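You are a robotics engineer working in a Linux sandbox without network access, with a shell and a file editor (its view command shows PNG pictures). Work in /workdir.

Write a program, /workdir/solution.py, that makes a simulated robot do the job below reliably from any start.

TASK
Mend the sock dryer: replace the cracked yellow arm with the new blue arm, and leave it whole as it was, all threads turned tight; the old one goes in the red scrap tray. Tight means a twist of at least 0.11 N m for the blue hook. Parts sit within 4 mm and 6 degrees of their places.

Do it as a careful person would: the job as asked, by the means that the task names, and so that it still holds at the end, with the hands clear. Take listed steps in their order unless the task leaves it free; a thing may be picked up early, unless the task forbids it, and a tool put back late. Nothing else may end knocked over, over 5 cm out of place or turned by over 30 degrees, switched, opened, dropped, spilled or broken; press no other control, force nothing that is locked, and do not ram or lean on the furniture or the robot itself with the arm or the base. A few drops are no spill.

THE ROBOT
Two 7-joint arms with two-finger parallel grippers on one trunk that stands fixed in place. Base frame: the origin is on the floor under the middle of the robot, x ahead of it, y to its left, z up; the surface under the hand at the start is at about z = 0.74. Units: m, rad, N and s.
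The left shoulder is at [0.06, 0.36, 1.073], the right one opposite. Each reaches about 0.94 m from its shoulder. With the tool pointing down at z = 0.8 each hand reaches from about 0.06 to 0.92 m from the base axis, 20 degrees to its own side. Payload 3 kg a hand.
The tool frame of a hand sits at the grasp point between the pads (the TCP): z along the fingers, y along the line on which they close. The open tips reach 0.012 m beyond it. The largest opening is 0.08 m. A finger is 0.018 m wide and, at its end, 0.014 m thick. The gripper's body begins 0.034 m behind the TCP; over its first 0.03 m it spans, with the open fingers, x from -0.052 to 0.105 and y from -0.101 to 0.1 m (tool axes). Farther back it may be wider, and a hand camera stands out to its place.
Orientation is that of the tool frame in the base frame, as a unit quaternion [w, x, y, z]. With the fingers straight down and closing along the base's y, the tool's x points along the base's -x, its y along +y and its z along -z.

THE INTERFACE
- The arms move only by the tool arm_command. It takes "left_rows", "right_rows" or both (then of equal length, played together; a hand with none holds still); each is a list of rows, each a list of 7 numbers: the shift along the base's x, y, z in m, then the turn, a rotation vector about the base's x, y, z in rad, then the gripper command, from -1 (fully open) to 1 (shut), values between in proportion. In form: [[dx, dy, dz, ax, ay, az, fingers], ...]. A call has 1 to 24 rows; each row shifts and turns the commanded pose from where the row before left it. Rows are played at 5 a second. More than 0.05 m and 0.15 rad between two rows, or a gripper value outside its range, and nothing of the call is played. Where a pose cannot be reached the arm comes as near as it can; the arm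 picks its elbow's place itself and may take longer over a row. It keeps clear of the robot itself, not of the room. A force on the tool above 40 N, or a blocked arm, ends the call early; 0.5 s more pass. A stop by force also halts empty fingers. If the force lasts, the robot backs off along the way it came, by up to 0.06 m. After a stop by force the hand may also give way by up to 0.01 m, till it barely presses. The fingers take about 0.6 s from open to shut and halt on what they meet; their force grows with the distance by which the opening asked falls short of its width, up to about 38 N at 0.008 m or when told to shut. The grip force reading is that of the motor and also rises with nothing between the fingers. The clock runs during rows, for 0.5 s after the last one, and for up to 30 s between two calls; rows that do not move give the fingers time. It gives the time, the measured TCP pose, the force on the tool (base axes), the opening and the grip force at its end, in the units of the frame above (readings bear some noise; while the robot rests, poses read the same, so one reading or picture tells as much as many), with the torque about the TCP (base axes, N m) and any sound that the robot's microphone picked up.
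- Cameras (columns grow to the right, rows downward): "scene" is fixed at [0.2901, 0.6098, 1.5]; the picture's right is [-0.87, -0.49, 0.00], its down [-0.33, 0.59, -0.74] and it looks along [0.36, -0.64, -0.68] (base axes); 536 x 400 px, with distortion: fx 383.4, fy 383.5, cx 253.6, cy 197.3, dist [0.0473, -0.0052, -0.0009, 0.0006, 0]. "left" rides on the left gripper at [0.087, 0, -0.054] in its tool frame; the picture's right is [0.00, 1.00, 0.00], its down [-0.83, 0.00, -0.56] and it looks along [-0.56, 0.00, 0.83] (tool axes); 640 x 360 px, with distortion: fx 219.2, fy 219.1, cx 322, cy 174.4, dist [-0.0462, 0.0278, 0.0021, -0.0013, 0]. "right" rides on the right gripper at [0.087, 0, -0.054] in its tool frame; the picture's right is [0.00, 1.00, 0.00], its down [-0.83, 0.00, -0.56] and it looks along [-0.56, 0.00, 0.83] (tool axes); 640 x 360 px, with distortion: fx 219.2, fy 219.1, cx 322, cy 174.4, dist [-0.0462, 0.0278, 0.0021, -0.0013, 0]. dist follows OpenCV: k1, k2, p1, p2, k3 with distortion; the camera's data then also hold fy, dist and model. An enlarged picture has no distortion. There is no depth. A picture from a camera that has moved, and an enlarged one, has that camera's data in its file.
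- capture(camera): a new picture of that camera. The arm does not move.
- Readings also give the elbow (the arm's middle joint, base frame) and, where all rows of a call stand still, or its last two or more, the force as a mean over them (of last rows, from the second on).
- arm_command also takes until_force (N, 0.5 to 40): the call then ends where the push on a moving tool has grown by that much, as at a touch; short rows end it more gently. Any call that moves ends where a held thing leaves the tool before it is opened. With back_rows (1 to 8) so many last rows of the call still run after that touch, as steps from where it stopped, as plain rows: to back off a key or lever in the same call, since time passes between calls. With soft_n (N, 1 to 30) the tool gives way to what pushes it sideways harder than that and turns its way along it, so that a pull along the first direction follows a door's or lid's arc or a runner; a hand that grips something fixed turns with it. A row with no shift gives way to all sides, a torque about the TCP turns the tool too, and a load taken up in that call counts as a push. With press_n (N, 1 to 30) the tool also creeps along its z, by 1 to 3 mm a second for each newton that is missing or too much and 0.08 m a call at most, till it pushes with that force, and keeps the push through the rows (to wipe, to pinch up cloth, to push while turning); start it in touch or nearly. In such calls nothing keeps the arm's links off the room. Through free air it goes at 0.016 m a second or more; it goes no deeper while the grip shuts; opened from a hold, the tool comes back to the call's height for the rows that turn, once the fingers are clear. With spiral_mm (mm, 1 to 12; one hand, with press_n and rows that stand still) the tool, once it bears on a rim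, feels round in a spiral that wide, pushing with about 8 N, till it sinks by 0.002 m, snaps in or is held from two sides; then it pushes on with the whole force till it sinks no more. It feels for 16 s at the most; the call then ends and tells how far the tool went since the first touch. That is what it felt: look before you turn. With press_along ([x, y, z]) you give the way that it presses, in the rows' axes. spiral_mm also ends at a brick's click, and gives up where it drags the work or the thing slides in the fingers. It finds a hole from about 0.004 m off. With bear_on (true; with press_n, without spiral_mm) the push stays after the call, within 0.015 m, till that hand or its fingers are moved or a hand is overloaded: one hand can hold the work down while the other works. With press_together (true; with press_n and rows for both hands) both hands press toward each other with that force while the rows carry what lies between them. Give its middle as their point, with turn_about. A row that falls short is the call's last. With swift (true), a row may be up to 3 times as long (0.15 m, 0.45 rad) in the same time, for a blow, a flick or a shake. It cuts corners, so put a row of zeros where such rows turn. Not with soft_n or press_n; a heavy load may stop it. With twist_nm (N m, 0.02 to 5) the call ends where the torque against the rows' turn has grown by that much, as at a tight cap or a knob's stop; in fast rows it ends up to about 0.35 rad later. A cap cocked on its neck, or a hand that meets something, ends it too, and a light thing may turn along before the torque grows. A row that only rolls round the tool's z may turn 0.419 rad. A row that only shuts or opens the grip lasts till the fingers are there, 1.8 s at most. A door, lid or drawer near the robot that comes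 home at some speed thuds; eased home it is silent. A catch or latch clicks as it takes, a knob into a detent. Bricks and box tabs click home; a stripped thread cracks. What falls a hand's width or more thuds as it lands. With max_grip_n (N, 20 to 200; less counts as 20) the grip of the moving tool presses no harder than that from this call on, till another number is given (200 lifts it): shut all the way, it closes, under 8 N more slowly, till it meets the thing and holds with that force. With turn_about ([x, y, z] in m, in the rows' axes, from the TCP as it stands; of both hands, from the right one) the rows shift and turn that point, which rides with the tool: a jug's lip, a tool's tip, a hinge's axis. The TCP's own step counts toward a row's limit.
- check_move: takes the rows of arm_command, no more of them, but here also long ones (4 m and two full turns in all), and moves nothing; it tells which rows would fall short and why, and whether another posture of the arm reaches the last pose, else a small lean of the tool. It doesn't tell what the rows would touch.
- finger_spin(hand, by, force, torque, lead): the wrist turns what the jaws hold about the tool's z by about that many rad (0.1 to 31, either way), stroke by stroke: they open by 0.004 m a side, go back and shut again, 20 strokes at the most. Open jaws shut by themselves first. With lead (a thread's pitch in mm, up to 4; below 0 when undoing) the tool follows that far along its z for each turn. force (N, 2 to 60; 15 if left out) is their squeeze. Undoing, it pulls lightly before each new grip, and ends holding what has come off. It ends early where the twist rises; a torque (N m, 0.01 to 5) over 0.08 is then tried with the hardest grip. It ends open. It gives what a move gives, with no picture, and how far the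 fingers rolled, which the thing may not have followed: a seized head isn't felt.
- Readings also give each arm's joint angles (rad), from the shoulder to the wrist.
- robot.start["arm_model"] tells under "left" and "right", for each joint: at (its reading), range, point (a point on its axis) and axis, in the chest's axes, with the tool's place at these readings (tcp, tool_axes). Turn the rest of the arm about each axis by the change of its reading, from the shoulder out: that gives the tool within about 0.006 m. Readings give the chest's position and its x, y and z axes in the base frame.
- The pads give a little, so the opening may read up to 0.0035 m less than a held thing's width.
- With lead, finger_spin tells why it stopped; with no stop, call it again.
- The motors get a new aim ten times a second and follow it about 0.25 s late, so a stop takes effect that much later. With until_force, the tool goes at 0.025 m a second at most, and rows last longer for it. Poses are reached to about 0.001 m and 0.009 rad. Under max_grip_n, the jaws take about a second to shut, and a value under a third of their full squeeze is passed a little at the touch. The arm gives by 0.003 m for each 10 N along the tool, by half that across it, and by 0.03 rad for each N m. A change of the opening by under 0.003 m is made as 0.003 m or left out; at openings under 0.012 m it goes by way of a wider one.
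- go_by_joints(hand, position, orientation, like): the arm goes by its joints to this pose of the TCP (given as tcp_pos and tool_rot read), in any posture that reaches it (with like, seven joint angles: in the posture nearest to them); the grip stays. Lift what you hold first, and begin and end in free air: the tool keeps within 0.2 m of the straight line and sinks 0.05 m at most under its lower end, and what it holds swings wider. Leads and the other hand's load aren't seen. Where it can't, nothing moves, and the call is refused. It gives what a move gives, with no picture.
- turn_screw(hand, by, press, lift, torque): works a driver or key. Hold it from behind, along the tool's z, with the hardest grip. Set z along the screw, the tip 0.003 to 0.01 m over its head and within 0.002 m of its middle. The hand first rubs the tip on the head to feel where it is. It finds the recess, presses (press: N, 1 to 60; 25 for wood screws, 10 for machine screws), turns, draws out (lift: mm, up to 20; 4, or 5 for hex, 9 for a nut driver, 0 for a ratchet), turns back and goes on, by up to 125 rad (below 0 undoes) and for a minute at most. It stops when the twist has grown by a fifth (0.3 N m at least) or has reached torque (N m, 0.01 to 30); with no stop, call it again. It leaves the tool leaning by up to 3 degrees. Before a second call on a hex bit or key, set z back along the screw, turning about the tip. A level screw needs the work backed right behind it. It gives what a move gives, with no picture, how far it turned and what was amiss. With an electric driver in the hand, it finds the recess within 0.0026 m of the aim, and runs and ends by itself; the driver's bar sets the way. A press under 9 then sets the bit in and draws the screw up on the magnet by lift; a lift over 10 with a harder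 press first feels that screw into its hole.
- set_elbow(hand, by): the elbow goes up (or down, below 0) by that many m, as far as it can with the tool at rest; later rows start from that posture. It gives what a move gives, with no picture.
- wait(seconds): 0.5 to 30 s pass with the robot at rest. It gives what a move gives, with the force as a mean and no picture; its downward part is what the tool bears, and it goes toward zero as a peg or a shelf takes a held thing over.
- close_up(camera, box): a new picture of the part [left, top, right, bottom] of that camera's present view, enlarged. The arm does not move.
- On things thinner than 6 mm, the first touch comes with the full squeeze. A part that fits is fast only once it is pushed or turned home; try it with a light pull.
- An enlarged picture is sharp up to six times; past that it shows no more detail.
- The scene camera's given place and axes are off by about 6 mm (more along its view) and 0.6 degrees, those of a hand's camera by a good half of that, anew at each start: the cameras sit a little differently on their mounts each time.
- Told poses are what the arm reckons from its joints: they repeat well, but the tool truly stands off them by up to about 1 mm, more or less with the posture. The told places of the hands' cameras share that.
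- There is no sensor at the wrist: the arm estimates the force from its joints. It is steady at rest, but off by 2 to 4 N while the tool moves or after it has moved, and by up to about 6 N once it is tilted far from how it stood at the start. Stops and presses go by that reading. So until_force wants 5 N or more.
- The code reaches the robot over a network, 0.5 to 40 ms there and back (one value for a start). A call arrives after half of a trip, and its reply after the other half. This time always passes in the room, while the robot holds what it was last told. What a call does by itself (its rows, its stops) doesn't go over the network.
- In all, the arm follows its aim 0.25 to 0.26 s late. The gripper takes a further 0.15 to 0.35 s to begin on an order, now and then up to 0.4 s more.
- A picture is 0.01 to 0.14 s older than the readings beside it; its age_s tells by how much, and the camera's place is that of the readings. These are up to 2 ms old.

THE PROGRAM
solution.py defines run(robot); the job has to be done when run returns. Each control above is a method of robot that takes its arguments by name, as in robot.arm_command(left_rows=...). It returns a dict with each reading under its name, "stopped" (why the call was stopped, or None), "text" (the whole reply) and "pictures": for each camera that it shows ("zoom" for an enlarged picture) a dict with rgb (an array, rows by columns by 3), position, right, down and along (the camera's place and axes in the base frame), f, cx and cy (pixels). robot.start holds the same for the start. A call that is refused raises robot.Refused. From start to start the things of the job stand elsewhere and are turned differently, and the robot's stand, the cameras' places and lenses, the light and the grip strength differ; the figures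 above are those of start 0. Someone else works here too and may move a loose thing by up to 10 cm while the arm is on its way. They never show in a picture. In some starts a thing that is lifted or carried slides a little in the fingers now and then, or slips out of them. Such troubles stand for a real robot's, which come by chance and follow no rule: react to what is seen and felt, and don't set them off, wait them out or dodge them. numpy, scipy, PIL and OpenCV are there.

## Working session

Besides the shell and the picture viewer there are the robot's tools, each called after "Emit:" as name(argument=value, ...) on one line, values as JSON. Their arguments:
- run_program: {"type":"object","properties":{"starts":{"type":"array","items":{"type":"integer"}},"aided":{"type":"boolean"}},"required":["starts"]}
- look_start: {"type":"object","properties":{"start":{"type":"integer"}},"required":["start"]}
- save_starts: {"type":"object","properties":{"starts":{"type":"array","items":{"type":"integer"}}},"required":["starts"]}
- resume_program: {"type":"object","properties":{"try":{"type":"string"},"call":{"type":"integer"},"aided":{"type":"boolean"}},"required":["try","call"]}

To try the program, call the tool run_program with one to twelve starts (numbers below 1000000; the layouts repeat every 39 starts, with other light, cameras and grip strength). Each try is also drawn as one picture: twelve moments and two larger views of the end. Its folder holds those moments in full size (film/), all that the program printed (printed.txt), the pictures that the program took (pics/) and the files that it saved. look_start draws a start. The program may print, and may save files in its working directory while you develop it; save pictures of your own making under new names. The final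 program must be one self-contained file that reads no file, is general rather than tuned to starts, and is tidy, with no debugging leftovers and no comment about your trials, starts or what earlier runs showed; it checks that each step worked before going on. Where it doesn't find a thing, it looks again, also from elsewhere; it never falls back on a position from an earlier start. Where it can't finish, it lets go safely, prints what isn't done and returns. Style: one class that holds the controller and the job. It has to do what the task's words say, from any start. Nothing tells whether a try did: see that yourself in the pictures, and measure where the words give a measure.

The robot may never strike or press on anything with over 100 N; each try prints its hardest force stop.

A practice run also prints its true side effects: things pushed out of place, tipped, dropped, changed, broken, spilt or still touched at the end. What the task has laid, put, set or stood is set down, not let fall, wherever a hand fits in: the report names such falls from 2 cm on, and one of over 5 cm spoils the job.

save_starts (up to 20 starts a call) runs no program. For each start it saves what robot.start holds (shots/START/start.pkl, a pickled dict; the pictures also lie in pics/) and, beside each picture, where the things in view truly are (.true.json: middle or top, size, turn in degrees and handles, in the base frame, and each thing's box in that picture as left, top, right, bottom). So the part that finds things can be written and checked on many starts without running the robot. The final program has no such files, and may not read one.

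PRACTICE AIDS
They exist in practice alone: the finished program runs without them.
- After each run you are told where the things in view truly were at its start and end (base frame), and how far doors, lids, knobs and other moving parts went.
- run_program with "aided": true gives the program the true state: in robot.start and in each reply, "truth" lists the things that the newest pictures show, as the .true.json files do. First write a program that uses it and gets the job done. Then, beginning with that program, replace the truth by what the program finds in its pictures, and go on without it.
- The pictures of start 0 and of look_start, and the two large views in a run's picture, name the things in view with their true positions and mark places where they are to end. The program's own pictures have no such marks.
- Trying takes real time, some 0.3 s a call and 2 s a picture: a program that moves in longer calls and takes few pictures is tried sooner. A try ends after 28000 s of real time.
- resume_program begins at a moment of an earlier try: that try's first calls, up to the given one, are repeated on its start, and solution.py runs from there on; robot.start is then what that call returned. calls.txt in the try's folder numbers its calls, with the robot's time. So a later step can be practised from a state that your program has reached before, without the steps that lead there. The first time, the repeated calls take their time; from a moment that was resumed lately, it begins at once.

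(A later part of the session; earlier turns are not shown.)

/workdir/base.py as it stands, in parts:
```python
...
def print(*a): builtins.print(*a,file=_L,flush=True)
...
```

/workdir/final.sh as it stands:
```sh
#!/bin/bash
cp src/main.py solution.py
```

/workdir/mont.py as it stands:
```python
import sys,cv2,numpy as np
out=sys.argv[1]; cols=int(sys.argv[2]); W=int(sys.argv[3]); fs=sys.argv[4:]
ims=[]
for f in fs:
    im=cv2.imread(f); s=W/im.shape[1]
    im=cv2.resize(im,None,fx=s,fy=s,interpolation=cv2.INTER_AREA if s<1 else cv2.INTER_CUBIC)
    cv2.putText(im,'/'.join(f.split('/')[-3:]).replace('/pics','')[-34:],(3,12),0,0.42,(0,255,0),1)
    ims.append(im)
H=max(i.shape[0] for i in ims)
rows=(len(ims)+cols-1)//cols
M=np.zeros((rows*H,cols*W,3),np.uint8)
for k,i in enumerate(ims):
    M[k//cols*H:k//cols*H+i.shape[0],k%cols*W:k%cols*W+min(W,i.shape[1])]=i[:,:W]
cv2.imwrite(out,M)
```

```bash
cd /workdir && for s in 116 118 125 126; do echo "== $s"; python - <<EOF
t0=0; out=[]
for l in open('runs/056_start$s/calls.txt'):
    n,t,_,name=l.split()[:4]; t=float(t)
    d=t-t0; t0=t
    out.append(('\n#%s '%n if d>4.5 else '')+({'arm_command':'%.1f'%d,'go_by_joints':'J','capture':'c','close_up':'z'}[name]))
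print(' '.join(out))
EOF
done
```

```text
== 116
J J 1.2 c z 2.3 1.6 c z 2.4 1.5 c z J J 1.2 c z 2.3 1.6 c z 2.3 1.6 c z 2.5 c 1.8 3.0 z 0.8 0.8 0.7 0.8 0.7 0.7 2.6 1.5 1.4 2.2 1.0 0.9 1.8 2.5 0.8 2.1 1.6 
#49 5.1 1.0 0.9 2.0 2.5 0.8 2.3 1.6 
#57 5.1 1.0 0.9 2.0 2.5 0.8 1.7 1.8 
#65 5.1 1.0 0.9 2.4 2.5 0.8 1.9 1.6 
#73 5.1 1.0 0.9 2.4 2.5 0.8 2.1 1.6 
#81 5.1 1.0 0.9 2.4 2.6 0.7 2.0 1.3 
#89 5.2 0.9 0.9 2.6 2.6 0.7 2.0 1.3 
#97 5.2 0.9 1.0 2.3 2.6 0.7 2.0 1.5 
#105 5.2 0.9 2.2 
#108 5.3 0.8 z c 1.4 0.7 3.1 1.0 1.3 1.5 1.6 2.0 c J c 1.6 2.2 1.0 0.8 0.8 0.7 0.8 0.7 0.8 2.5 1.6 1.5 3.4 
#136 5.0 1.5 z c 2.2 1.7 3.0 1.3 1.5 1.6 1.9 J c 1.8 c J c J 1.1 J 1.8 z 0.8 0.7 2.6 1.5 1.6 3.3 
#164 5.4 0.8 z c 1.5 0.8 2.9 1.3 1.6 
#173 4.8 2.0 1.5 1.6 c 1.0 c J J c 1.6 
#184 J 1.6 z 0.8 0.7 0.8 0.7 0.8 0.7 2.6 1.5 1.6 3.3 
#197 5.4 2.7 1.0 z 0.8 z 0.7 0.8 2.9 z 1.9 0.9 3.4 0.7 1.8 1.5 1.6 2.5 c z 1.8 c J 1.6 J 1.9 z 1.2 0.7 0.8 0.7 0.8 0.7 2.6 1.5 1.6 1.7 
#234 5.4 1.2 0.7 z 1.0 z 0.7 0.8 0.7 1.9 2.1 1.8 1.6 1.5 1.6 J J c z J c 1.8 1.7 1.0 z 0.8 2.6 1.5 1.5 3.4 
#264 5.0 0.7 z 0.8 z 0.8 0.7 0.8 2.1 0.8 4.1 1.0 0.9 2.0 2.6 0.7 2.0 1.5 
#282 5.9 2.7 2.8 0.7 2.0 1.5 
#288 6.0 2.8 2.5 0.8 2.1 1.6 
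#294 5.1 2.2 2.5 0.8 1.9 1.6 
#300 5.9 2.9 2.5 0.8 1.7 1.0 
#306 5.6 2.1 2.6 0.9 1.9 1.6 4.5 1.6 1.9 2.7 0.8 1.7 1.6 
#319 5.3 
#320 6.0 1.9 2.6 0.7 2.2 1.3 
#326 4.8 0.7 1.0 0.8 0.9 0.7 1.0 0.7 1.0 0.7 1.0 0.7 1.0 0.7 1.0 0.7 2.1 0.7 0.8 0.7 0.8 0.7 1.6 0.7 0.8 0.7 0.8 1.5 2.6 c z J
== 118
J 3.2 1.1 c z 2.4 1.6 c z 2.3 1.5 c z J J 1.1 c z 2.3 1.6 c z 2.3 1.5 c z 2.6 c 1.8 2.7 z 0.8 0.8 0.7 0.7 0.8 0.7 2.5 1.6 1.5 2.4 0.9 1.0 2.1 2.5 0.9 1.8 1.5 
#49 5.1 1.0 0.9 2.2 2.5 0.7 2.0 1.5 
#57 5.1 1.0 0.9 2.8 2.7 0.8 1.7 1.6 
#65 5.1 0.9 1.0 2.3 2.7 0.7 2.2 1.5 
#73 5.2 0.9 0.9 2.4 2.5 0.8 1.9 1.4 
#81 5.1 0.9 1.0 2.5 2.5 0.8 2.1 1.6 
#89 5.1 0.9 1.0 2.5 2.7 0.7 2.0 1.5 
#97 5.1 1.0 0.9 2.4 2.6 0.8 2.3 1.5 
#105 5.2 0.9 2.1 
#108 5.6 0.7 z c 1.5 0.7 3.0 0.9 1.6 1.5 1.6 2.3 c J c 1.9 2.5 1.0 0.7 0.7 0.8 0.7 0.8 0.7 2.5 1.6 1.5 3.3 
#136 4.7 1.5 z c 2.2 1.7 2.8 1.2 1.5 1.5 1.8 0.9 c 1.7 c J c 2.3 c J 1.2 J 1.8 z 0.8 0.7 2.5 1.6 1.3 3.3 
#166 5.2 0.7 z c 0.9 z c 1.6 0.7 3.0 1.2 1.4 
#178 4.9 1.9 1.5 1.0 c 1.0 c 2.3 c J J c 1.8 
#191 J 1.5 z 0.8 0.8 0.7 0.7 0.8 0.7 2.5 1.6 1.5 3.4 
#204 5.5 2.5 0.9 z 0.8 z 0.7 0.8 0.7 0.8 0.7 0.7 3.0 z 2.3 0.9 3.1 0.8 1.5 1.5 1.6 2.7 c z 1.8 c J 1.5 J 1.9 z 0.8 0.7 0.8 0.7 0.8 0.7 2.5 1.6 1.5 1.8 
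#245 5.3 1.3 0.7 z 0.8 z 0.8 0.7 0.8 0.7 0.8 0.7 3.2 1.1 
#259 17.1 3.9 0.8 z 0.8 z 0.8 0.7 0.8 0.7 0.8 0.7 3.4 0.7 1.8 1.5 1.6 J J c z J c 1.6 2.3 1.6 z 0.8 0.7 0.7 0.8 0.7 0.8 2.5 1.5 1.6 3.3 
#296 5.2 0.7 z 0.7 z 0.7 0.8 2.2 1.1 3.9 0.9 1.0 2.3 2.6 0.7 2.1 1.6 
#313 5.5 2.4 2.5 0.7 1.8 1.5 
#319 5.2 2.5 2.5 0.8 1.9 1.6 
#325 5.1 2.5 2.6 0.7 2.0 1.5 
#331 5.1 2.4 2.5 0.8 1.9 1.5 
#337 5.2 2.3 2.6 0.7 1.9 1.4 
#343 4.9 2.2 2.5 0.7 1.8 1.5 
#349 5.3 
#350 6.8 2.9 2.6 0.7 1.9 1.6 4.5 0.8 0.9 0.7 1.0 0.7 0.9 0.8 0.7 0.7 0.8 0.8 1.6 0.7 0.7 0.8 0.7 1.6 2.5 c z J
== 125
J J 1.1 c z 2.3 1.6 c z 2.4 1.5 c z J J 1.2 c z 2.3 1.5 c z 2.4 1.3 c z 2.5 c 1.7 2.8 z 0.8 0.7 0.7 0.8 0.7 0.7 2.6 1.5 1.5 2.4 0.9 1.0 2.1 2.5 0.8 1.9 1.5 
#49 5.2 0.9 0.9 1.7 2.7 0.7 2.1 1.6 
#57 5.1 0.9 1.0 1.9 2.8 0.8 1.7 1.5 
#65 5.2 0.9 0.9 2.0 2.5 0.7 2.0 1.5 
#73 5.2 0.9 0.9 2.4 2.5 0.7 2.0 1.5 
#81 5.2 0.9 0.9 1.8 2.5 0.7 2.0 1.5 
#89 5.1 1.0 0.9 2.6 2.5 0.7 1.8 1.5 
#97 5.1 1.0 0.9 2.4 2.5 0.7 2.0 1.5 
#105 5.1 1.0 2.1 
#108 5.5 0.8 z c 1.4 0.7 3.0 1.0 1.8 1.5 1.5 2.4 c J c 1.6 2.6 1.0 0.8 0.7 0.7 0.8 0.7 0.7 2.6 1.5 1.5 3.4 
#136 4.6 1.6 z c 2.1 1.9 1.9 1.8 2.5 c 2.4 c 2.5 c 
#150 7.4 c J c 2.3 c J 1.1 J 1.8 z 0.8 0.7 2.5 1.4 1.5 3.3 
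#167 5.2 0.7 z c 1.0 z c 1.5 0.7 3.1 1.1 1.3 
#179 4.9 1.9 1.5 1.3 c 0.9 c 2.3 c J J c 2.0 
#192 J 1.5 z 0.7 0.8 0.7 0.7 0.8 0.7 2.5 1.4 1.5 3.3 
#205 5.5 2.5 1.0 z 0.8 z 0.7 0.8 2.9 z 2.0 0.9 3.2 0.7 1.5 1.6 1.5 2.7 c z 1.7 c J 1.5 J 1.9 z 0.8 0.8 2.5 1.5 1.3 1.8 
#238 5.4 1.2 0.8 z z 0.7 z 0.8 3.4 1.9 1.6 1.5 J J c z J c 1.6 2.3 1.6 z 0.8 0.7 0.7 2.6 1.5 1.0 3.3 
#267 5.2 0.7 z 0.8 z 0.8 0.7 0.7 2.3 0.9 4.0 0.9 1.0 2.5 2.5 0.8 1.7 1.5 
#285 5.2 2.8 2.5 0.7 2.0 1.5 
#291 5.1 2.0 2.5 0.7 2.0 1.3 
#297 5.1 2.4 2.5 0.7 1.8 1.5 
#303 5.2 1.9 2.7 0.7 1.9 1.4 
#309 5.1 1.7 2.7 0.7 1.8 1.5 
#315 4.9 2.0 2.5 0.8 1.7 1.5 
#321 5.4 
#322 4.7 2.6 2.5 0.7 1.8 1.5 
#328 4.6 0.8 0.9 0.7 0.9 0.8 0.9 0.7 1.0 0.7 0.9 0.8 0.9 0.7 1.0 0.7 0.9 0.8 0.9 0.7 0.8 0.7 0.8 0.7 1.9 0.8 0.7 0.7 0.8 1.5 2.3 c z J
== 126
J J 1.1 c z 2.3 1.5 c z 2.3 1.5 c z J J 1.1 c z 2.3 1.6 c z 2.4 1.5 c z 2.6 c 1.7 2.8 z 0.8 0.7 0.7 0.8 0.7 0.7 2.6 1.3 1.5 2.4 1.0 0.9 2.1 2.6 0.7 2.1 1.5 
#49 5.2 0.9 0.9 2.0 2.5 0.7 2.2 1.5 
#57 5.1 0.9 1.0 1.7 2.5 0.8 2.1 1.5 
#65 5.1 1.0 0.9 1.9 2.5 0.9 1.9 1.6 
#73 5.1 0.9 1.0 2.1 2.5 0.8 1.7 1.5 
#81 5.1 1.0 0.9 2.3 2.6 0.7 1.9 1.6 
#89 5.1 0.9 0.9 2.6 2.5 0.7 2.2 1.3 
#97 5.1 1.0 0.9 1.9 2.6 0.7 1.9 1.5 
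#105 5.2 0.9 2.1 
#108 5.6 0.7 z c 1.4 0.7 3.0 0.9 1.6 1.5 1.5 2.3 c J c 1.8 2.6 1.1 0.7 0.7 0.7 0.8 0.7 0.7 2.6 1.3 1.5 3.3 
#136 4.6 1.6 z c 2.1 1.8 3.0 1.2 1.4 1.5 1.7 1.0 c 1.8 c J c 2.3 c J 1.1 J 1.8 z 0.7 0.8 0.7 0.7 2.5 1.6 1.3 3.3 
#168 5.2 0.7 z c 1.0 z c 1.6 0.7 2.9 1.1 1.5 
#180 4.9 2.0 1.5 0.9 c 0.9 c J J c 1.7 
#191 J 1.6 z 0.8 0.7 0.7 0.7 0.8 0.7 2.5 1.5 1.4 3.3 
#204 5.4 2.3 0.9 z 0.7 z 0.8 2.9 z 2.6 0.9 3.7 0.7 1.5 1.6 1.5 2.7 c z 1.9 c J 1.5 J 2.0 z 0.8 0.7 0.7 0.7 0.8 0.7 2.5 1.4 1.5 1.7 
#240 5.4 1.1 0.8 z 0.7 z 0.8 0.7 0.8 0.7 0.7 0.7 3.5 1.1 1.5 1.5 1.5 J J c z J c 1.6 2.4 1.5 z 0.8 0.7 0.7 0.9 0.7 0.8 2.5 1.5 1.6 3.3 2.8 2.1 1.5 J c 2.3 c 2.4 c 
#286 J 1.5 J 1.9 z 0.8 0.7 0.7 0.8 0.8 2.6 1.3 1.5 1.8 z c z 
#303 5.5 0.7 z 
#306 J z 2.0 0.9 z 0.8 0.8 0.7 2.6 1.3 1.5 1.5 1.6 1.0 J 4.0 0.7 z 0.8 z 0.8 0.7 0.7 0.8 0.7 0.7 2.0 1.1 4.1 4.0 1.6 1.0 2.6 2.6 0.7 1.7 1.6 
#343 5.1 1.9 2.5 0.7 1.8 1.5 
#349 5.1 2.0 2.5 0.7 1.7 1.4 
#355 5.1 2.1 2.6 0.7 1.7 1.6 
#361 5.2 1.9 2.5 0.8 1.7 1.5 
#367 5.1 2.0 2.5 0.9 1.7 1.3 
#373 4.9 2.0 2.7 0.7 2.0 1.3 
#379 5.3 
#380 5.5 2.0 2.5 0.7 1.8 1.5 
#386 4.7 0.7 1.0 0.7 0.9 0.7 0.8 0.7 0.7 0.7 1.6 0.7 0.7 0.8 0.7 1.5 2.8 c z J
```

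```bash
cd /workdir && sed -n 1399,1419p src/main.py; sed -n 828,865p src/main.py; cat > solution.py <<'EOF'
import numpy as np, cv2, json
def show(r):
    print(r["right_tcp_pos"], r["left_tcp_pos"], r["right_opening"], r["left_opening"], r["right_contact_force"], r["left_contact_force"], r.get("stopped"))
    tr = r["truth"] if isinstance(r["truth"], list) else r["truth"]["things"]
    for t in tr:
        if "lid" in t["name"]: print(json.dumps(t))
def run(robot):
    hand = "left" if robot.start["left_opening"] < 0.035 and robot.start["left_tcp_pos"][2] < 0.95 else "right"
    show(robot.capture(camera=hand))
EOF
```

```text
    def fetch_for(self, name, seat):
        """Get a part into a hand that can lower it into its seat, which is given in the dryer's frame."""
        def aim(hand, in_hand):
            tool = self.dryer[hand] @ seat @ inv(in_hand)
            return tool if tilt(tool @ self.DOWN) < 0.35 and self.can_reach(hand, tool, raised(tool, 0.06)) else None

        return self.fetch(name, aim, self.hub_hand())

    def line_up(self, hand, seat, height):
        """Bring the held part to this height over its seat, which is given in the dryer's frame."""
        def tool(dryer, lift):
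            return self.holding(hand, raised(dryer @ seat, height + lift))

        self.carry(hand, tool(self.dryer[hand], 0.018))
        self.measure_grip(hand)
        self.move(hand, tool(self.dryer[hand], 0.012), 0.02)
        self.settle(hand, tool(self.measure_dryer(hand), 0), self.held[hand][1][:3, 3])

    def height_over(self, hand, seat):
        return (self.tool(hand) @ self.held[hand][1])[2, 3] - (self.dryer[hand] @ seat)[2, 3]

    def measure_dryer(self, hand):
        """The dryer's pose as seen from where the hand now is; the arm's own errors then cancel."""
        dryer = self.dryer[hand]
        view = self.look(hand, apply(dryer, lathe([(0.075, 0)], 8)))
        hiders = [apply(dryer, self.STUD)] + [
            apply(pose, piece) for name, pose in self.everything().items() for piece in self.pieces(name)]
        pose, share = self.refine([view], self.sound_arms([self.BAR]), "blue", dryer,
                                  (0.002, 0.002, 1e-5, 1e-5, 1e-5, 0.005), hiders=hiders, reach=0.003)
        return pose if share > 0.5 else dryer

    def pieces(self, name):
        return self.THINGS[name][1] + self.THINGS[name][2]

    def everything(self):
        """The poses of all loose things, those in the hands included."""
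        return dict(self.pose, **{name: self.tool(hand) @ in_hand for hand, (name, in_hand) in self.held.items()})

    def centred(self, name, pose):
        """Level axes in the middle of a thing that has this pose."""
        return frame(apply(pose, middle_of(self.THINGS[name][1])))

    def examine(self, hand, name, pose, doubt, axes=None, reach=0.008):
        """Refine a thing's pose in an enlarged picture; (pose, share of its outline matched).

        If it fits badly, it is tried with only the nearest edges, and then free to lean.
        """
        colour, pieces, _ = self.THINGS[name]
        view, others = self.look(hand, apply(pose, np.vstack(pieces))), self.lookalikes(hand, name)
        axes = self.centred(name, pose) if axes is None else axes
        best, share = self.refine([view], pieces, colour, pose, doubt, axes, others, reach)
        leaning = np.maximum(doubt, (0, 0, 0, 0.05, 0.05, 0))
        for doubt, reach, bias in ((doubt, 0.0015, 0.02), (leaning, 0.004, 0.12)):
            if share < 0.7:
                other, better = self.refine([view], pieces, colour, pose, doubt, axes, others, reach)
                if better > share + bias and norm(apply(other - pose, middle_of(pieces))) < 0.004:
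                    best, share = other, better
        return best, share
```

Emit:
resume_program(try="056_start118", call=258, aided=true)

```text
start 118: the program crashed; ended at 396 s after 1 calls; force stops 1, the hardest at 40 N; side effects: dryer lid is still touched; picture: runs/059_start118/film.png
truly, at the start (base frame, m): blue arm middle [0.68, -0.145, 0.785], turned -90.0 degrees; blue arm middle [0.762, -0.097, 0.785], turned -30.0 degrees; blue arm middle [0.762, -0.003, 0.785], turned 30.0 degrees; blue arm middle [0.68, 0.044, 0.785], turned 90.0 degrees; blue arm middle [0.673, -0.38, 0.797], turned 0.0 degrees; blue arm middle [0.598, -0.097, 0.785], turned -150.0 degrees; hub lid middle [0.68, -0.05, 0.83], turned -90.0 degrees; blue hook middle [0.68, -0.05, 0.882], turned -90.0 degrees; cracked yellow arm middle [0.598, -0.003, 0.785], turned 150.0 degrees; scrap tray top [0.68, 0.29, 0.744], turned -90.0 degrees; red scrap tray middle [0.68, 0.29, 0.755], turned -90.0 degrees
truly, at the end (base frame, m): blue arm middle [0.68, -0.145, 0.784], turned -90.0 degrees; blue arm middle [0.762, -0.097, 0.784], turned -30.0 degrees; blue arm middle [0.762, -0.003, 0.785], turned 30.0 degrees; blue arm middle [0.68, 0.044, 0.784], turned 90.0 degrees; blue arm middle [0.598, -0.003, 0.785], turned 150.0 degrees; blue arm middle [0.598, -0.097, 0.784], turned -150.0 degrees; hub lid middle [0.68, -0.05, 0.83], turned -88.0 degrees; blue hook middle [0.528, -0.27, 0.783], turned -120.0 degrees; cracked yellow arm middle [0.674, 0.254, 0.749], turned 176.0 degrees; scrap tray top [0.68, 0.29, 0.744], turned -90.0 degrees; leaflet middle [0.997, -0.028, 0.873], turned -75.0 degrees; red scrap tray middle [0.68, 0.29, 0.755], turned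 -90.0 degrees
Traceback (most recent call last):
  File "solution.py", line 9, in run
    show(robot.capture(camera=hand))
    ~~~~^^^^^^^^^^^^^^^^^^^^^^^^^^^^
  File "solution.py", line 3, in show
    print(r["right_tcp_pos"], r["left_tcp_pos"], r["right_opening"], r["left_opening"], r["right_contact_force"], r["left_contact_force"], r.get("stopped"))
          ~^^^^^^^^^^^^^^^^^
KeyError: 'right_tcp_pos'
```

```bash
cd /workdir && ./final.sh; ls runs/059_start118/pics/*.png | tail -12; python mont.py m.png 2 800 $(ls runs/059_start118/pics/*zoom.png | tail -3) $(ls runs/059_start118/pics/*.png | tail -1)
```

```text
runs/059_start118/pics/297_left.pngls: cannot access 'runs/059_start118/pics/*zoom.png': No such file or directory
```

View /workdir/m.png

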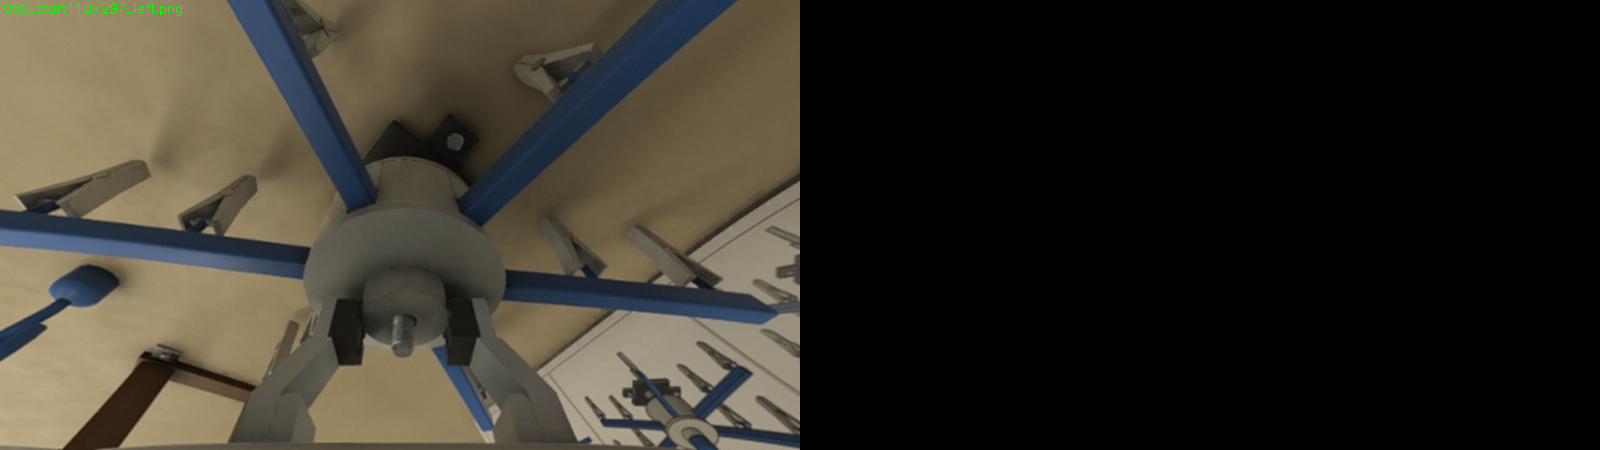

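```bash
cd /workdir && cat > solution.py <<'EOF'
def run(robot):
    print(robot.start.get("stopped"))
EOF
```

```text
(no output)
```

Emit:
resume_program(try="056_start118", call=107, aided=true)

```text
start 118: the program ran to its end; ended at 183 s after 0 calls; force stops 0; side effects: dryer hook is still touched; picture: runs/060_start118/film.png
truly, at the start (base frame, m): blue arm middle [0.68, -0.145, 0.785], turned -90.0 degrees; blue arm middle [0.762, -0.097, 0.785], turned -30.0 degrees; blue arm middle [0.762, -0.003, 0.785], turned 30.0 degrees; blue arm middle [0.68, 0.044, 0.785], turned 90.0 degrees; blue arm middle [0.673, -0.38, 0.797], turned 0.0 degrees; blue arm middle [0.598, -0.097, 0.785], turned -150.0 degrees; hub lid middle [0.68, -0.05, 0.83], turned -90.0 degrees; blue hook middle [0.68, -0.05, 0.882], turned -90.0 degrees; cracked yellow arm middle [0.598, -0.003, 0.785], turned 150.0 degrees; scrap tray top [0.68, 0.29, 0.744], turned -90.0 degrees; red scrap tray middle [0.68, 0.29, 0.755], turned -90.0 degrees
truly, at the end (base frame, m): blue arm middle [0.68, -0.145, 0.784], turned -90.0 degrees; blue arm middle [0.762, -0.097, 0.784], turned -30.0 degrees; blue arm middle [0.762, -0.003, 0.784], turned 30.0 degrees; blue arm middle [0.68, 0.044, 0.784], turned 90.0 degrees; blue arm middle [0.673, -0.38, 0.797], turned 0.0 degrees; blue arm middle [0.598, -0.097, 0.784], turned -150.0 degrees; hub lid middle [0.68, -0.05, 0.83], turned -90.0 degrees; blue hook middle [0.681, -0.05, 0.909], turned -19.0 degrees; cracked yellow arm middle [0.598, -0.003, 0.784], turned 150.0 degrees; scrap tray top [0.68, 0.29, 0.744], turned -90.0 degrees; leaflet middle [0.997, -0.028, 0.873], turned -75.0 degrees; red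 scrap tray middle [0.68, 0.29, 0.755], turned -90.0 degrees
None
```

Emit:
resume_program(try="056_start126", call=336, aided=true)

```text
start 126: the program ran to its end; ended at 512 s after 0 calls; force stops 1, the hardest at 40 N; side effects: dryer hook is still touched; picture: runs/061_start126/film.png
truly, at the start (base frame, m): blue arm middle [0.68, -0.145, 0.785], turned -90.0 degrees; blue arm middle [0.762, -0.097, 0.785], turned -30.0 degrees; blue arm middle [0.762, -0.003, 0.785], turned 30.0 degrees; blue arm middle [0.68, 0.044, 0.785], turned 90.0 degrees; blue arm middle [0.673, -0.38, 0.797], turned 0.0 degrees; blue arm middle [0.598, -0.097, 0.785], turned -150.0 degrees; hub lid middle [0.68, -0.05, 0.83], turned -90.0 degrees; blue hook middle [0.68, -0.05, 0.882], turned -90.0 degrees; cracked yellow arm middle [0.598, -0.003, 0.785], turned 150.0 degrees; scrap tray top [0.68, 0.29, 0.744], turned -90.0 degrees
truly, at the end (base frame, m): blue arm middle [0.68, -0.145, 0.785], turned -90.0 degrees; blue arm middle [0.762, -0.097, 0.784], turned -30.0 degrees; blue arm middle [0.762, -0.003, 0.784], turned 30.0 degrees; blue arm middle [0.68, 0.044, 0.784], turned 90.0 degrees; blue arm middle [0.598, -0.003, 0.785], turned 150.0 degrees; blue arm middle [0.598, -0.097, 0.784], turned -150.0 degrees; hub lid middle [0.68, -0.051, 0.83], turned -89.0 degrees; blue hook middle [0.68, -0.05, 0.886], turned 161.0 degrees; cracked yellow arm middle [0.673, 0.26, 0.749], turned 177.0 degrees; scrap tray top [0.68, 0.29, 0.744], turned -90.0 degrees; leaflet middle [0.972, 0.037, 0.873], turned -97.0 degrees; red scrap tray middle [0.68, 0.29, 0.755], turned -90.0 degrees
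None
```

Emit:
resume_program(try="056_start126", call=335, aided=true)

```text
start 126: the program ran to its end; ended at 510 s after 0 calls; force stops 1, the hardest at 40 N; side effects: dryer hook is still touched; picture: runs/062_start126/film.png
truly, at the start (base frame, m): blue arm middle [0.68, -0.145, 0.785], turned -90.0 degrees; blue arm middle [0.762, -0.097, 0.785], turned -30.0 degrees; blue arm middle [0.762, -0.003, 0.785], turned 30.0 degrees; blue arm middle [0.68, 0.044, 0.785], turned 90.0 degrees; blue arm middle [0.673, -0.38, 0.797], turned 0.0 degrees; blue arm middle [0.598, -0.097, 0.785], turned -150.0 degrees; hub lid middle [0.68, -0.05, 0.83], turned -90.0 degrees; blue hook middle [0.68, -0.05, 0.882], turned -90.0 degrees; cracked yellow arm middle [0.598, -0.003, 0.785], turned 150.0 degrees; scrap tray top [0.68, 0.29, 0.744], turned -90.0 degrees
truly, at the end (base frame, m): blue arm middle [0.68, -0.145, 0.785], turned -90.0 degrees; blue arm middle [0.762, -0.097, 0.784], turned -30.0 degrees; blue arm middle [0.762, -0.003, 0.784], turned 30.0 degrees; blue arm middle [0.68, 0.044, 0.784], turned 90.0 degrees; blue arm middle [0.598, -0.003, 0.785], turned 150.0 degrees; blue arm middle [0.598, -0.097, 0.784], turned -150.0 degrees; hub lid middle [0.68, -0.051, 0.83], turned -89.0 degrees; blue hook middle [0.68, -0.05, 0.886], turned 161.0 degrees; cracked yellow arm middle [0.673, 0.26, 0.749], turned 177.0 degrees; scrap tray top [0.68, 0.29, 0.744], turned -90.0 degrees; leaflet middle [0.972, 0.037, 0.873], turned -97.0 degrees; red scrap tray middle [0.68, 0.29, 0.755], turned -90.0 degrees
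None
```

Emit:
resume_program(try="056_start118", call=164, aided=true)

```text
start 118: the program ran to its end; ended at 267 s after 0 calls; force stops 0; side effects: dryer arm old is still touched; picture: runs/063_start118/film.png
truly, at the start (base frame, m): blue arm middle [0.68, -0.145, 0.785], turned -90.0 degrees; blue arm middle [0.762, -0.097, 0.785], turned -30.0 degrees; blue arm middle [0.762, -0.003, 0.785], turned 30.0 degrees; blue arm middle [0.68, 0.044, 0.785], turned 90.0 degrees; blue arm middle [0.673, -0.38, 0.797], turned 0.0 degrees; blue arm middle [0.598, -0.097, 0.785], turned -150.0 degrees; hub lid middle [0.68, -0.05, 0.83], turned -90.0 degrees; blue hook middle [0.68, -0.05, 0.882], turned -90.0 degrees; cracked yellow arm middle [0.598, -0.003, 0.785], turned 150.0 degrees; scrap tray top [0.68, 0.29, 0.744], turned -90.0 degrees; red scrap tray middle [0.68, 0.29, 0.755], turned -90.0 degrees
truly, at the end (base frame, m): blue arm middle [0.68, -0.145, 0.784], turned -90.0 degrees; blue arm middle [0.762, -0.097, 0.784], turned -30.0 degrees; blue arm middle [0.762, -0.003, 0.784], turned 30.0 degrees; blue arm middle [0.68, 0.044, 0.784], turned 90.0 degrees; blue arm middle [0.673, -0.38, 0.797], turned 0.0 degrees; blue arm middle [0.598, -0.097, 0.784], turned -150.0 degrees; hub lid middle [0.528, 0.125, 0.749], turned -124.0 degrees; blue hook middle [0.528, -0.27, 0.783], turned -120.0 degrees; cracked yellow arm middle [0.598, -0.003, 0.785], turned 150.0 degrees; scrap tray top [0.68, 0.29, 0.744], turned -90.0 degrees; red scrap tray middle [0.68, 0.29, 0.755], turned -90.0 degrees; leaflet middle [0.997, -0.028, 0.873], turned -75.0 degrees
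None
```

```bash
cd /workdir && cat > solution.py <<'EOF'
def run(robot):
    print([l[:150] for l in robot.start.get("text", "").split("\n") if "stop" in l or "contact_force" in l])
EOF
```

```text
(no output)
```

Emit:
resume_program(try="056_start126", call=334, aided=true)

```text
start 126: the program ran to its end; ended at 506 s after 0 calls; force stops 1, the hardest at 40 N; side effects: dryer hook is still touched; picture: runs/064_start126/film.png
truly, at the start (base frame, m): blue arm middle [0.68, -0.145, 0.785], turned -90.0 degrees; blue arm middle [0.762, -0.097, 0.785], turned -30.0 degrees; blue arm middle [0.762, -0.003, 0.785], turned 30.0 degrees; blue arm middle [0.68, 0.044, 0.785], turned 90.0 degrees; blue arm middle [0.673, -0.38, 0.797], turned 0.0 degrees; blue arm middle [0.598, -0.097, 0.785], turned -150.0 degrees; hub lid middle [0.68, -0.05, 0.83], turned -90.0 degrees; blue hook middle [0.68, -0.05, 0.882], turned -90.0 degrees; cracked yellow arm middle [0.598, -0.003, 0.785], turned 150.0 degrees; scrap tray top [0.68, 0.29, 0.744], turned -90.0 degrees
truly, at the end (base frame, m): blue arm middle [0.68, -0.145, 0.785], turned -90.0 degrees; blue arm middle [0.762, -0.097, 0.784], turned -30.0 degrees; blue arm middle [0.762, -0.003, 0.784], turned 30.0 degrees; blue arm middle [0.68, 0.044, 0.784], turned 90.0 degrees; blue arm middle [0.598, -0.003, 0.785], turned 150.0 degrees; blue arm middle [0.598, -0.097, 0.784], turned -150.0 degrees; hub lid middle [0.68, -0.051, 0.83], turned -89.0 degrees; blue hook middle [0.68, -0.05, 0.887], turned -70.0 degrees; cracked yellow arm middle [0.673, 0.26, 0.749], turned 177.0 degrees; scrap tray top [0.68, 0.29, 0.744], turned -90.0 degrees; leaflet middle [0.972, 0.037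, 0.873], turned -97.0 degrees; red scrap tray middle [0.68, 0.29, 0.755], turned -90.0 degrees
['left_contact_force: [-0.3, -0.4, 0.6]', 'right_contact_force: [0.8, 1.5, 0.8]', 'stops so far: 1, the hardest at 40 N', 'stopped in row 6 (right hand): it sank and bears again, or is held from two sides; the commanded pose is now the measured one']
```

Emit:
resume_program(try="056_start118", call=256, aided=true)

```text
start 118: the program ran to its end; ended at 390 s after 0 calls; force stops 0; side effects: dryer lid is still touched; picture: runs/065_start118/film.png
truly, at the start (base frame, m): blue arm middle [0.68, -0.145, 0.785], turned -90.0 degrees; blue arm middle [0.762, -0.097, 0.785], turned -30.0 degrees; blue arm middle [0.762, -0.003, 0.785], turned 30.0 degrees; blue arm middle [0.68, 0.044, 0.785], turned 90.0 degrees; blue arm middle [0.673, -0.38, 0.797], turned 0.0 degrees; blue arm middle [0.598, -0.097, 0.785], turned -150.0 degrees; hub lid middle [0.68, -0.05, 0.83], turned -90.0 degrees; blue hook middle [0.68, -0.05, 0.882], turned -90.0 degrees; cracked yellow arm middle [0.598, -0.003, 0.785], turned 150.0 degrees; scrap tray top [0.68, 0.29, 0.744], turned -90.0 degrees; red scrap tray middle [0.68, 0.29, 0.755], turned -90.0 degrees
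truly, at the end (base frame, m): blue arm middle [0.68, -0.145, 0.784], turned -90.0 degrees; blue arm middle [0.762, -0.097, 0.784], turned -30.0 degrees; blue arm middle [0.762, -0.003, 0.784], turned 30.0 degrees; blue arm middle [0.68, 0.044, 0.784], turned 90.0 degrees; blue arm middle [0.63, -0.178, 0.775], turned -95.0 degrees; blue arm middle [0.598, -0.097, 0.785], turned -150.0 degrees; hub lid middle [0.68, -0.05, 0.873], turned -93.0 degrees; blue hook middle [0.528, -0.27, 0.783], turned -120.0 degrees; cracked yellow arm middle [0.598, -0.003, 0.793], turned 150.0 degrees; scrap tray top [0.682, 0.292, 0.744], turned -90.0 degrees; leaflet middle [0.997, -0.028, 0.873], turned -75.0 degrees; red scrap tray middle [0.682, 0.292, 0.755], turned -90.0 degrees
['left_contact_force: [-0.8, 0.2, -1.0]', 'right_contact_force: [-0.3, -1.4, -0.7]']
```

```bash
cd /workdir && sed -n 36,44p runs/056_start117/calls.txt; cat > solution.py <<'EOF'
import numpy as np
from scipy.spatial.transform import Rotation
def run(robot):
    s = robot.start
    hand = "left" if s["left_tcp_pos"][2] < 0.95 else "right"
    w, x, y, z = s[hand + "_tool_rot"]; Y = Rotation.from_quat([x, y, z, w]).as_matrix()[:, 1]
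    home = np.array(s[hand + "_tcp_pos"])
    def cmd(width, d=(0, 0, 0), n=3, **k):
        return robot.arm_command(**{hand + "_rows": [[*map(float, d), 0, 0, 0, float(np.clip(1 - width / .04, -1, 1))]] * n}, **k)
    print(hand, s[hand + "_opening"])
    for mode in "AB":
        for thr in (8, 14, 22):
            res = []
            for off in (0, 0.0005, -0.0005, 0.001, -0.001, 0.0015, -0.0015, 0):
                r = cmd(0.03, max_grip_n=200)
                cmd(0.03, home + off * Y - r[hand + "_tcp_pos"], 1)
                r0 = cmd(0.013)
                r = cmd(0, (0, 0, 0.00005), 10, until_force=thr, **({"max_grip_n": 20} if mode == "B" else {}))
                r2 = cmd(0, max_grip_n=200)
                res.append(f"{'X' if r['stopped'] else '.'}{'!' if r2['stopped'] else ''}({r[hand + '_gripper_force']:.0f},{r2[hand + '_gripper_force']:.0f})")
            print(mode, thr, *res)
    cmd(0.03)
EOF
```

```text
36 40.1 s arm_command
37 40.8 s arm_command
38 43.4 s arm_command
39 44.7 s arm_command
40 46.0 s arm_command
41 48.4 s arm_command
42 49.3 s arm_command
43 50.2 s arm_command
44 52.1 s arm_command
```

Emit:
resume_program(try="056_start117", call=40, aided=true)

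```text
start 117: the program ran to its end; ended at 444 s after 241 calls; force stops 0; side effects: none; picture: runs/066_start117/film.png
truly, at the start (base frame, m): blue arm middle [0.68, -0.145, 0.785], turned -90.0 degrees; blue arm middle [0.762, -0.097, 0.785], turned -30.0 degrees; blue arm middle [0.762, -0.003, 0.785], turned 30.0 degrees; blue arm middle [0.68, 0.044, 0.785], turned 90.0 degrees; blue arm middle [0.673, -0.38, 0.797], turned 0.0 degrees; blue arm middle [0.598, -0.097, 0.785], turned -150.0 degrees; hub lid middle [0.68, -0.05, 0.83], turned -90.0 degrees; blue hook middle [0.68, -0.05, 0.882], turned -90.0 degrees; cracked yellow arm middle [0.598, -0.003, 0.785], turned 150.0 degrees; scrap tray top [0.68, 0.29, 0.744], turned -90.0 degrees; red scrap tray middle [0.68, 0.29, 0.755], turned -90.0 degrees
truly, at the end (base frame, m): blue arm middle [0.68, -0.145, 0.785], turned -90.0 degrees; blue arm middle [0.762, -0.097, 0.785], turned -30.0 degrees; blue arm middle [0.762, -0.003, 0.785], turned 30.0 degrees; blue arm middle [0.68, 0.044, 0.785], turned 90.0 degrees; blue arm middle [0.673, -0.38, 0.797], turned 0.0 degrees; blue arm middle [0.598, -0.097, 0.785], turned -150.0 degrees; hub lid middle [0.68, -0.05, 0.83], turned -90.0 degrees; blue hook middle [0.68, -0.05, 0.882], turned -90.0 degrees; cracked yellow arm middle [0.598, -0.003, 0.785], turned 150.0 degrees; scrap tray top [0.68, 0.29, 0.744], turned -90.0 degrees; leaflet middle [1.025, -0.155, 0.873], turned -97.0 degrees; red scrap tray middle [0.68, 0.29, 0.755], turned -90.0 degrees
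right 0.0078
A 8 .(37,37) .(37,37) X(37,37) X(38,37) X(37,37) X(37,37) X(37,37) .(37,36)
A 14 .(37,37) .(37,37) .(37,37) .(37,37) .(37,37) X(37,37) .(37,37) .(37,37)
A 22 .(37,37) .(37,37) .(37,38) .(37,37) .(37,37) .(37,37) .(37,37) .(37,37)
B 8 .(26,26) .(29,29) .(29,29) .(19,18) .(29,29) X(22,21) X(26,26) X(30,30)
B 14 .(28,29) .(30,30) .(24,24) .(28,28) .(28,27) .(28,28) .(30,29) .(24,24)
B 22 .(19,18) .(30,30) .(26,26) .(30,30) .(27,28) .(24,24) .(29,29) .(26,26)
```

```bash
cd /workdir && ./final.sh && cmp solution.py runs/056_start116/solution.py && echo same
```

```text
same
```

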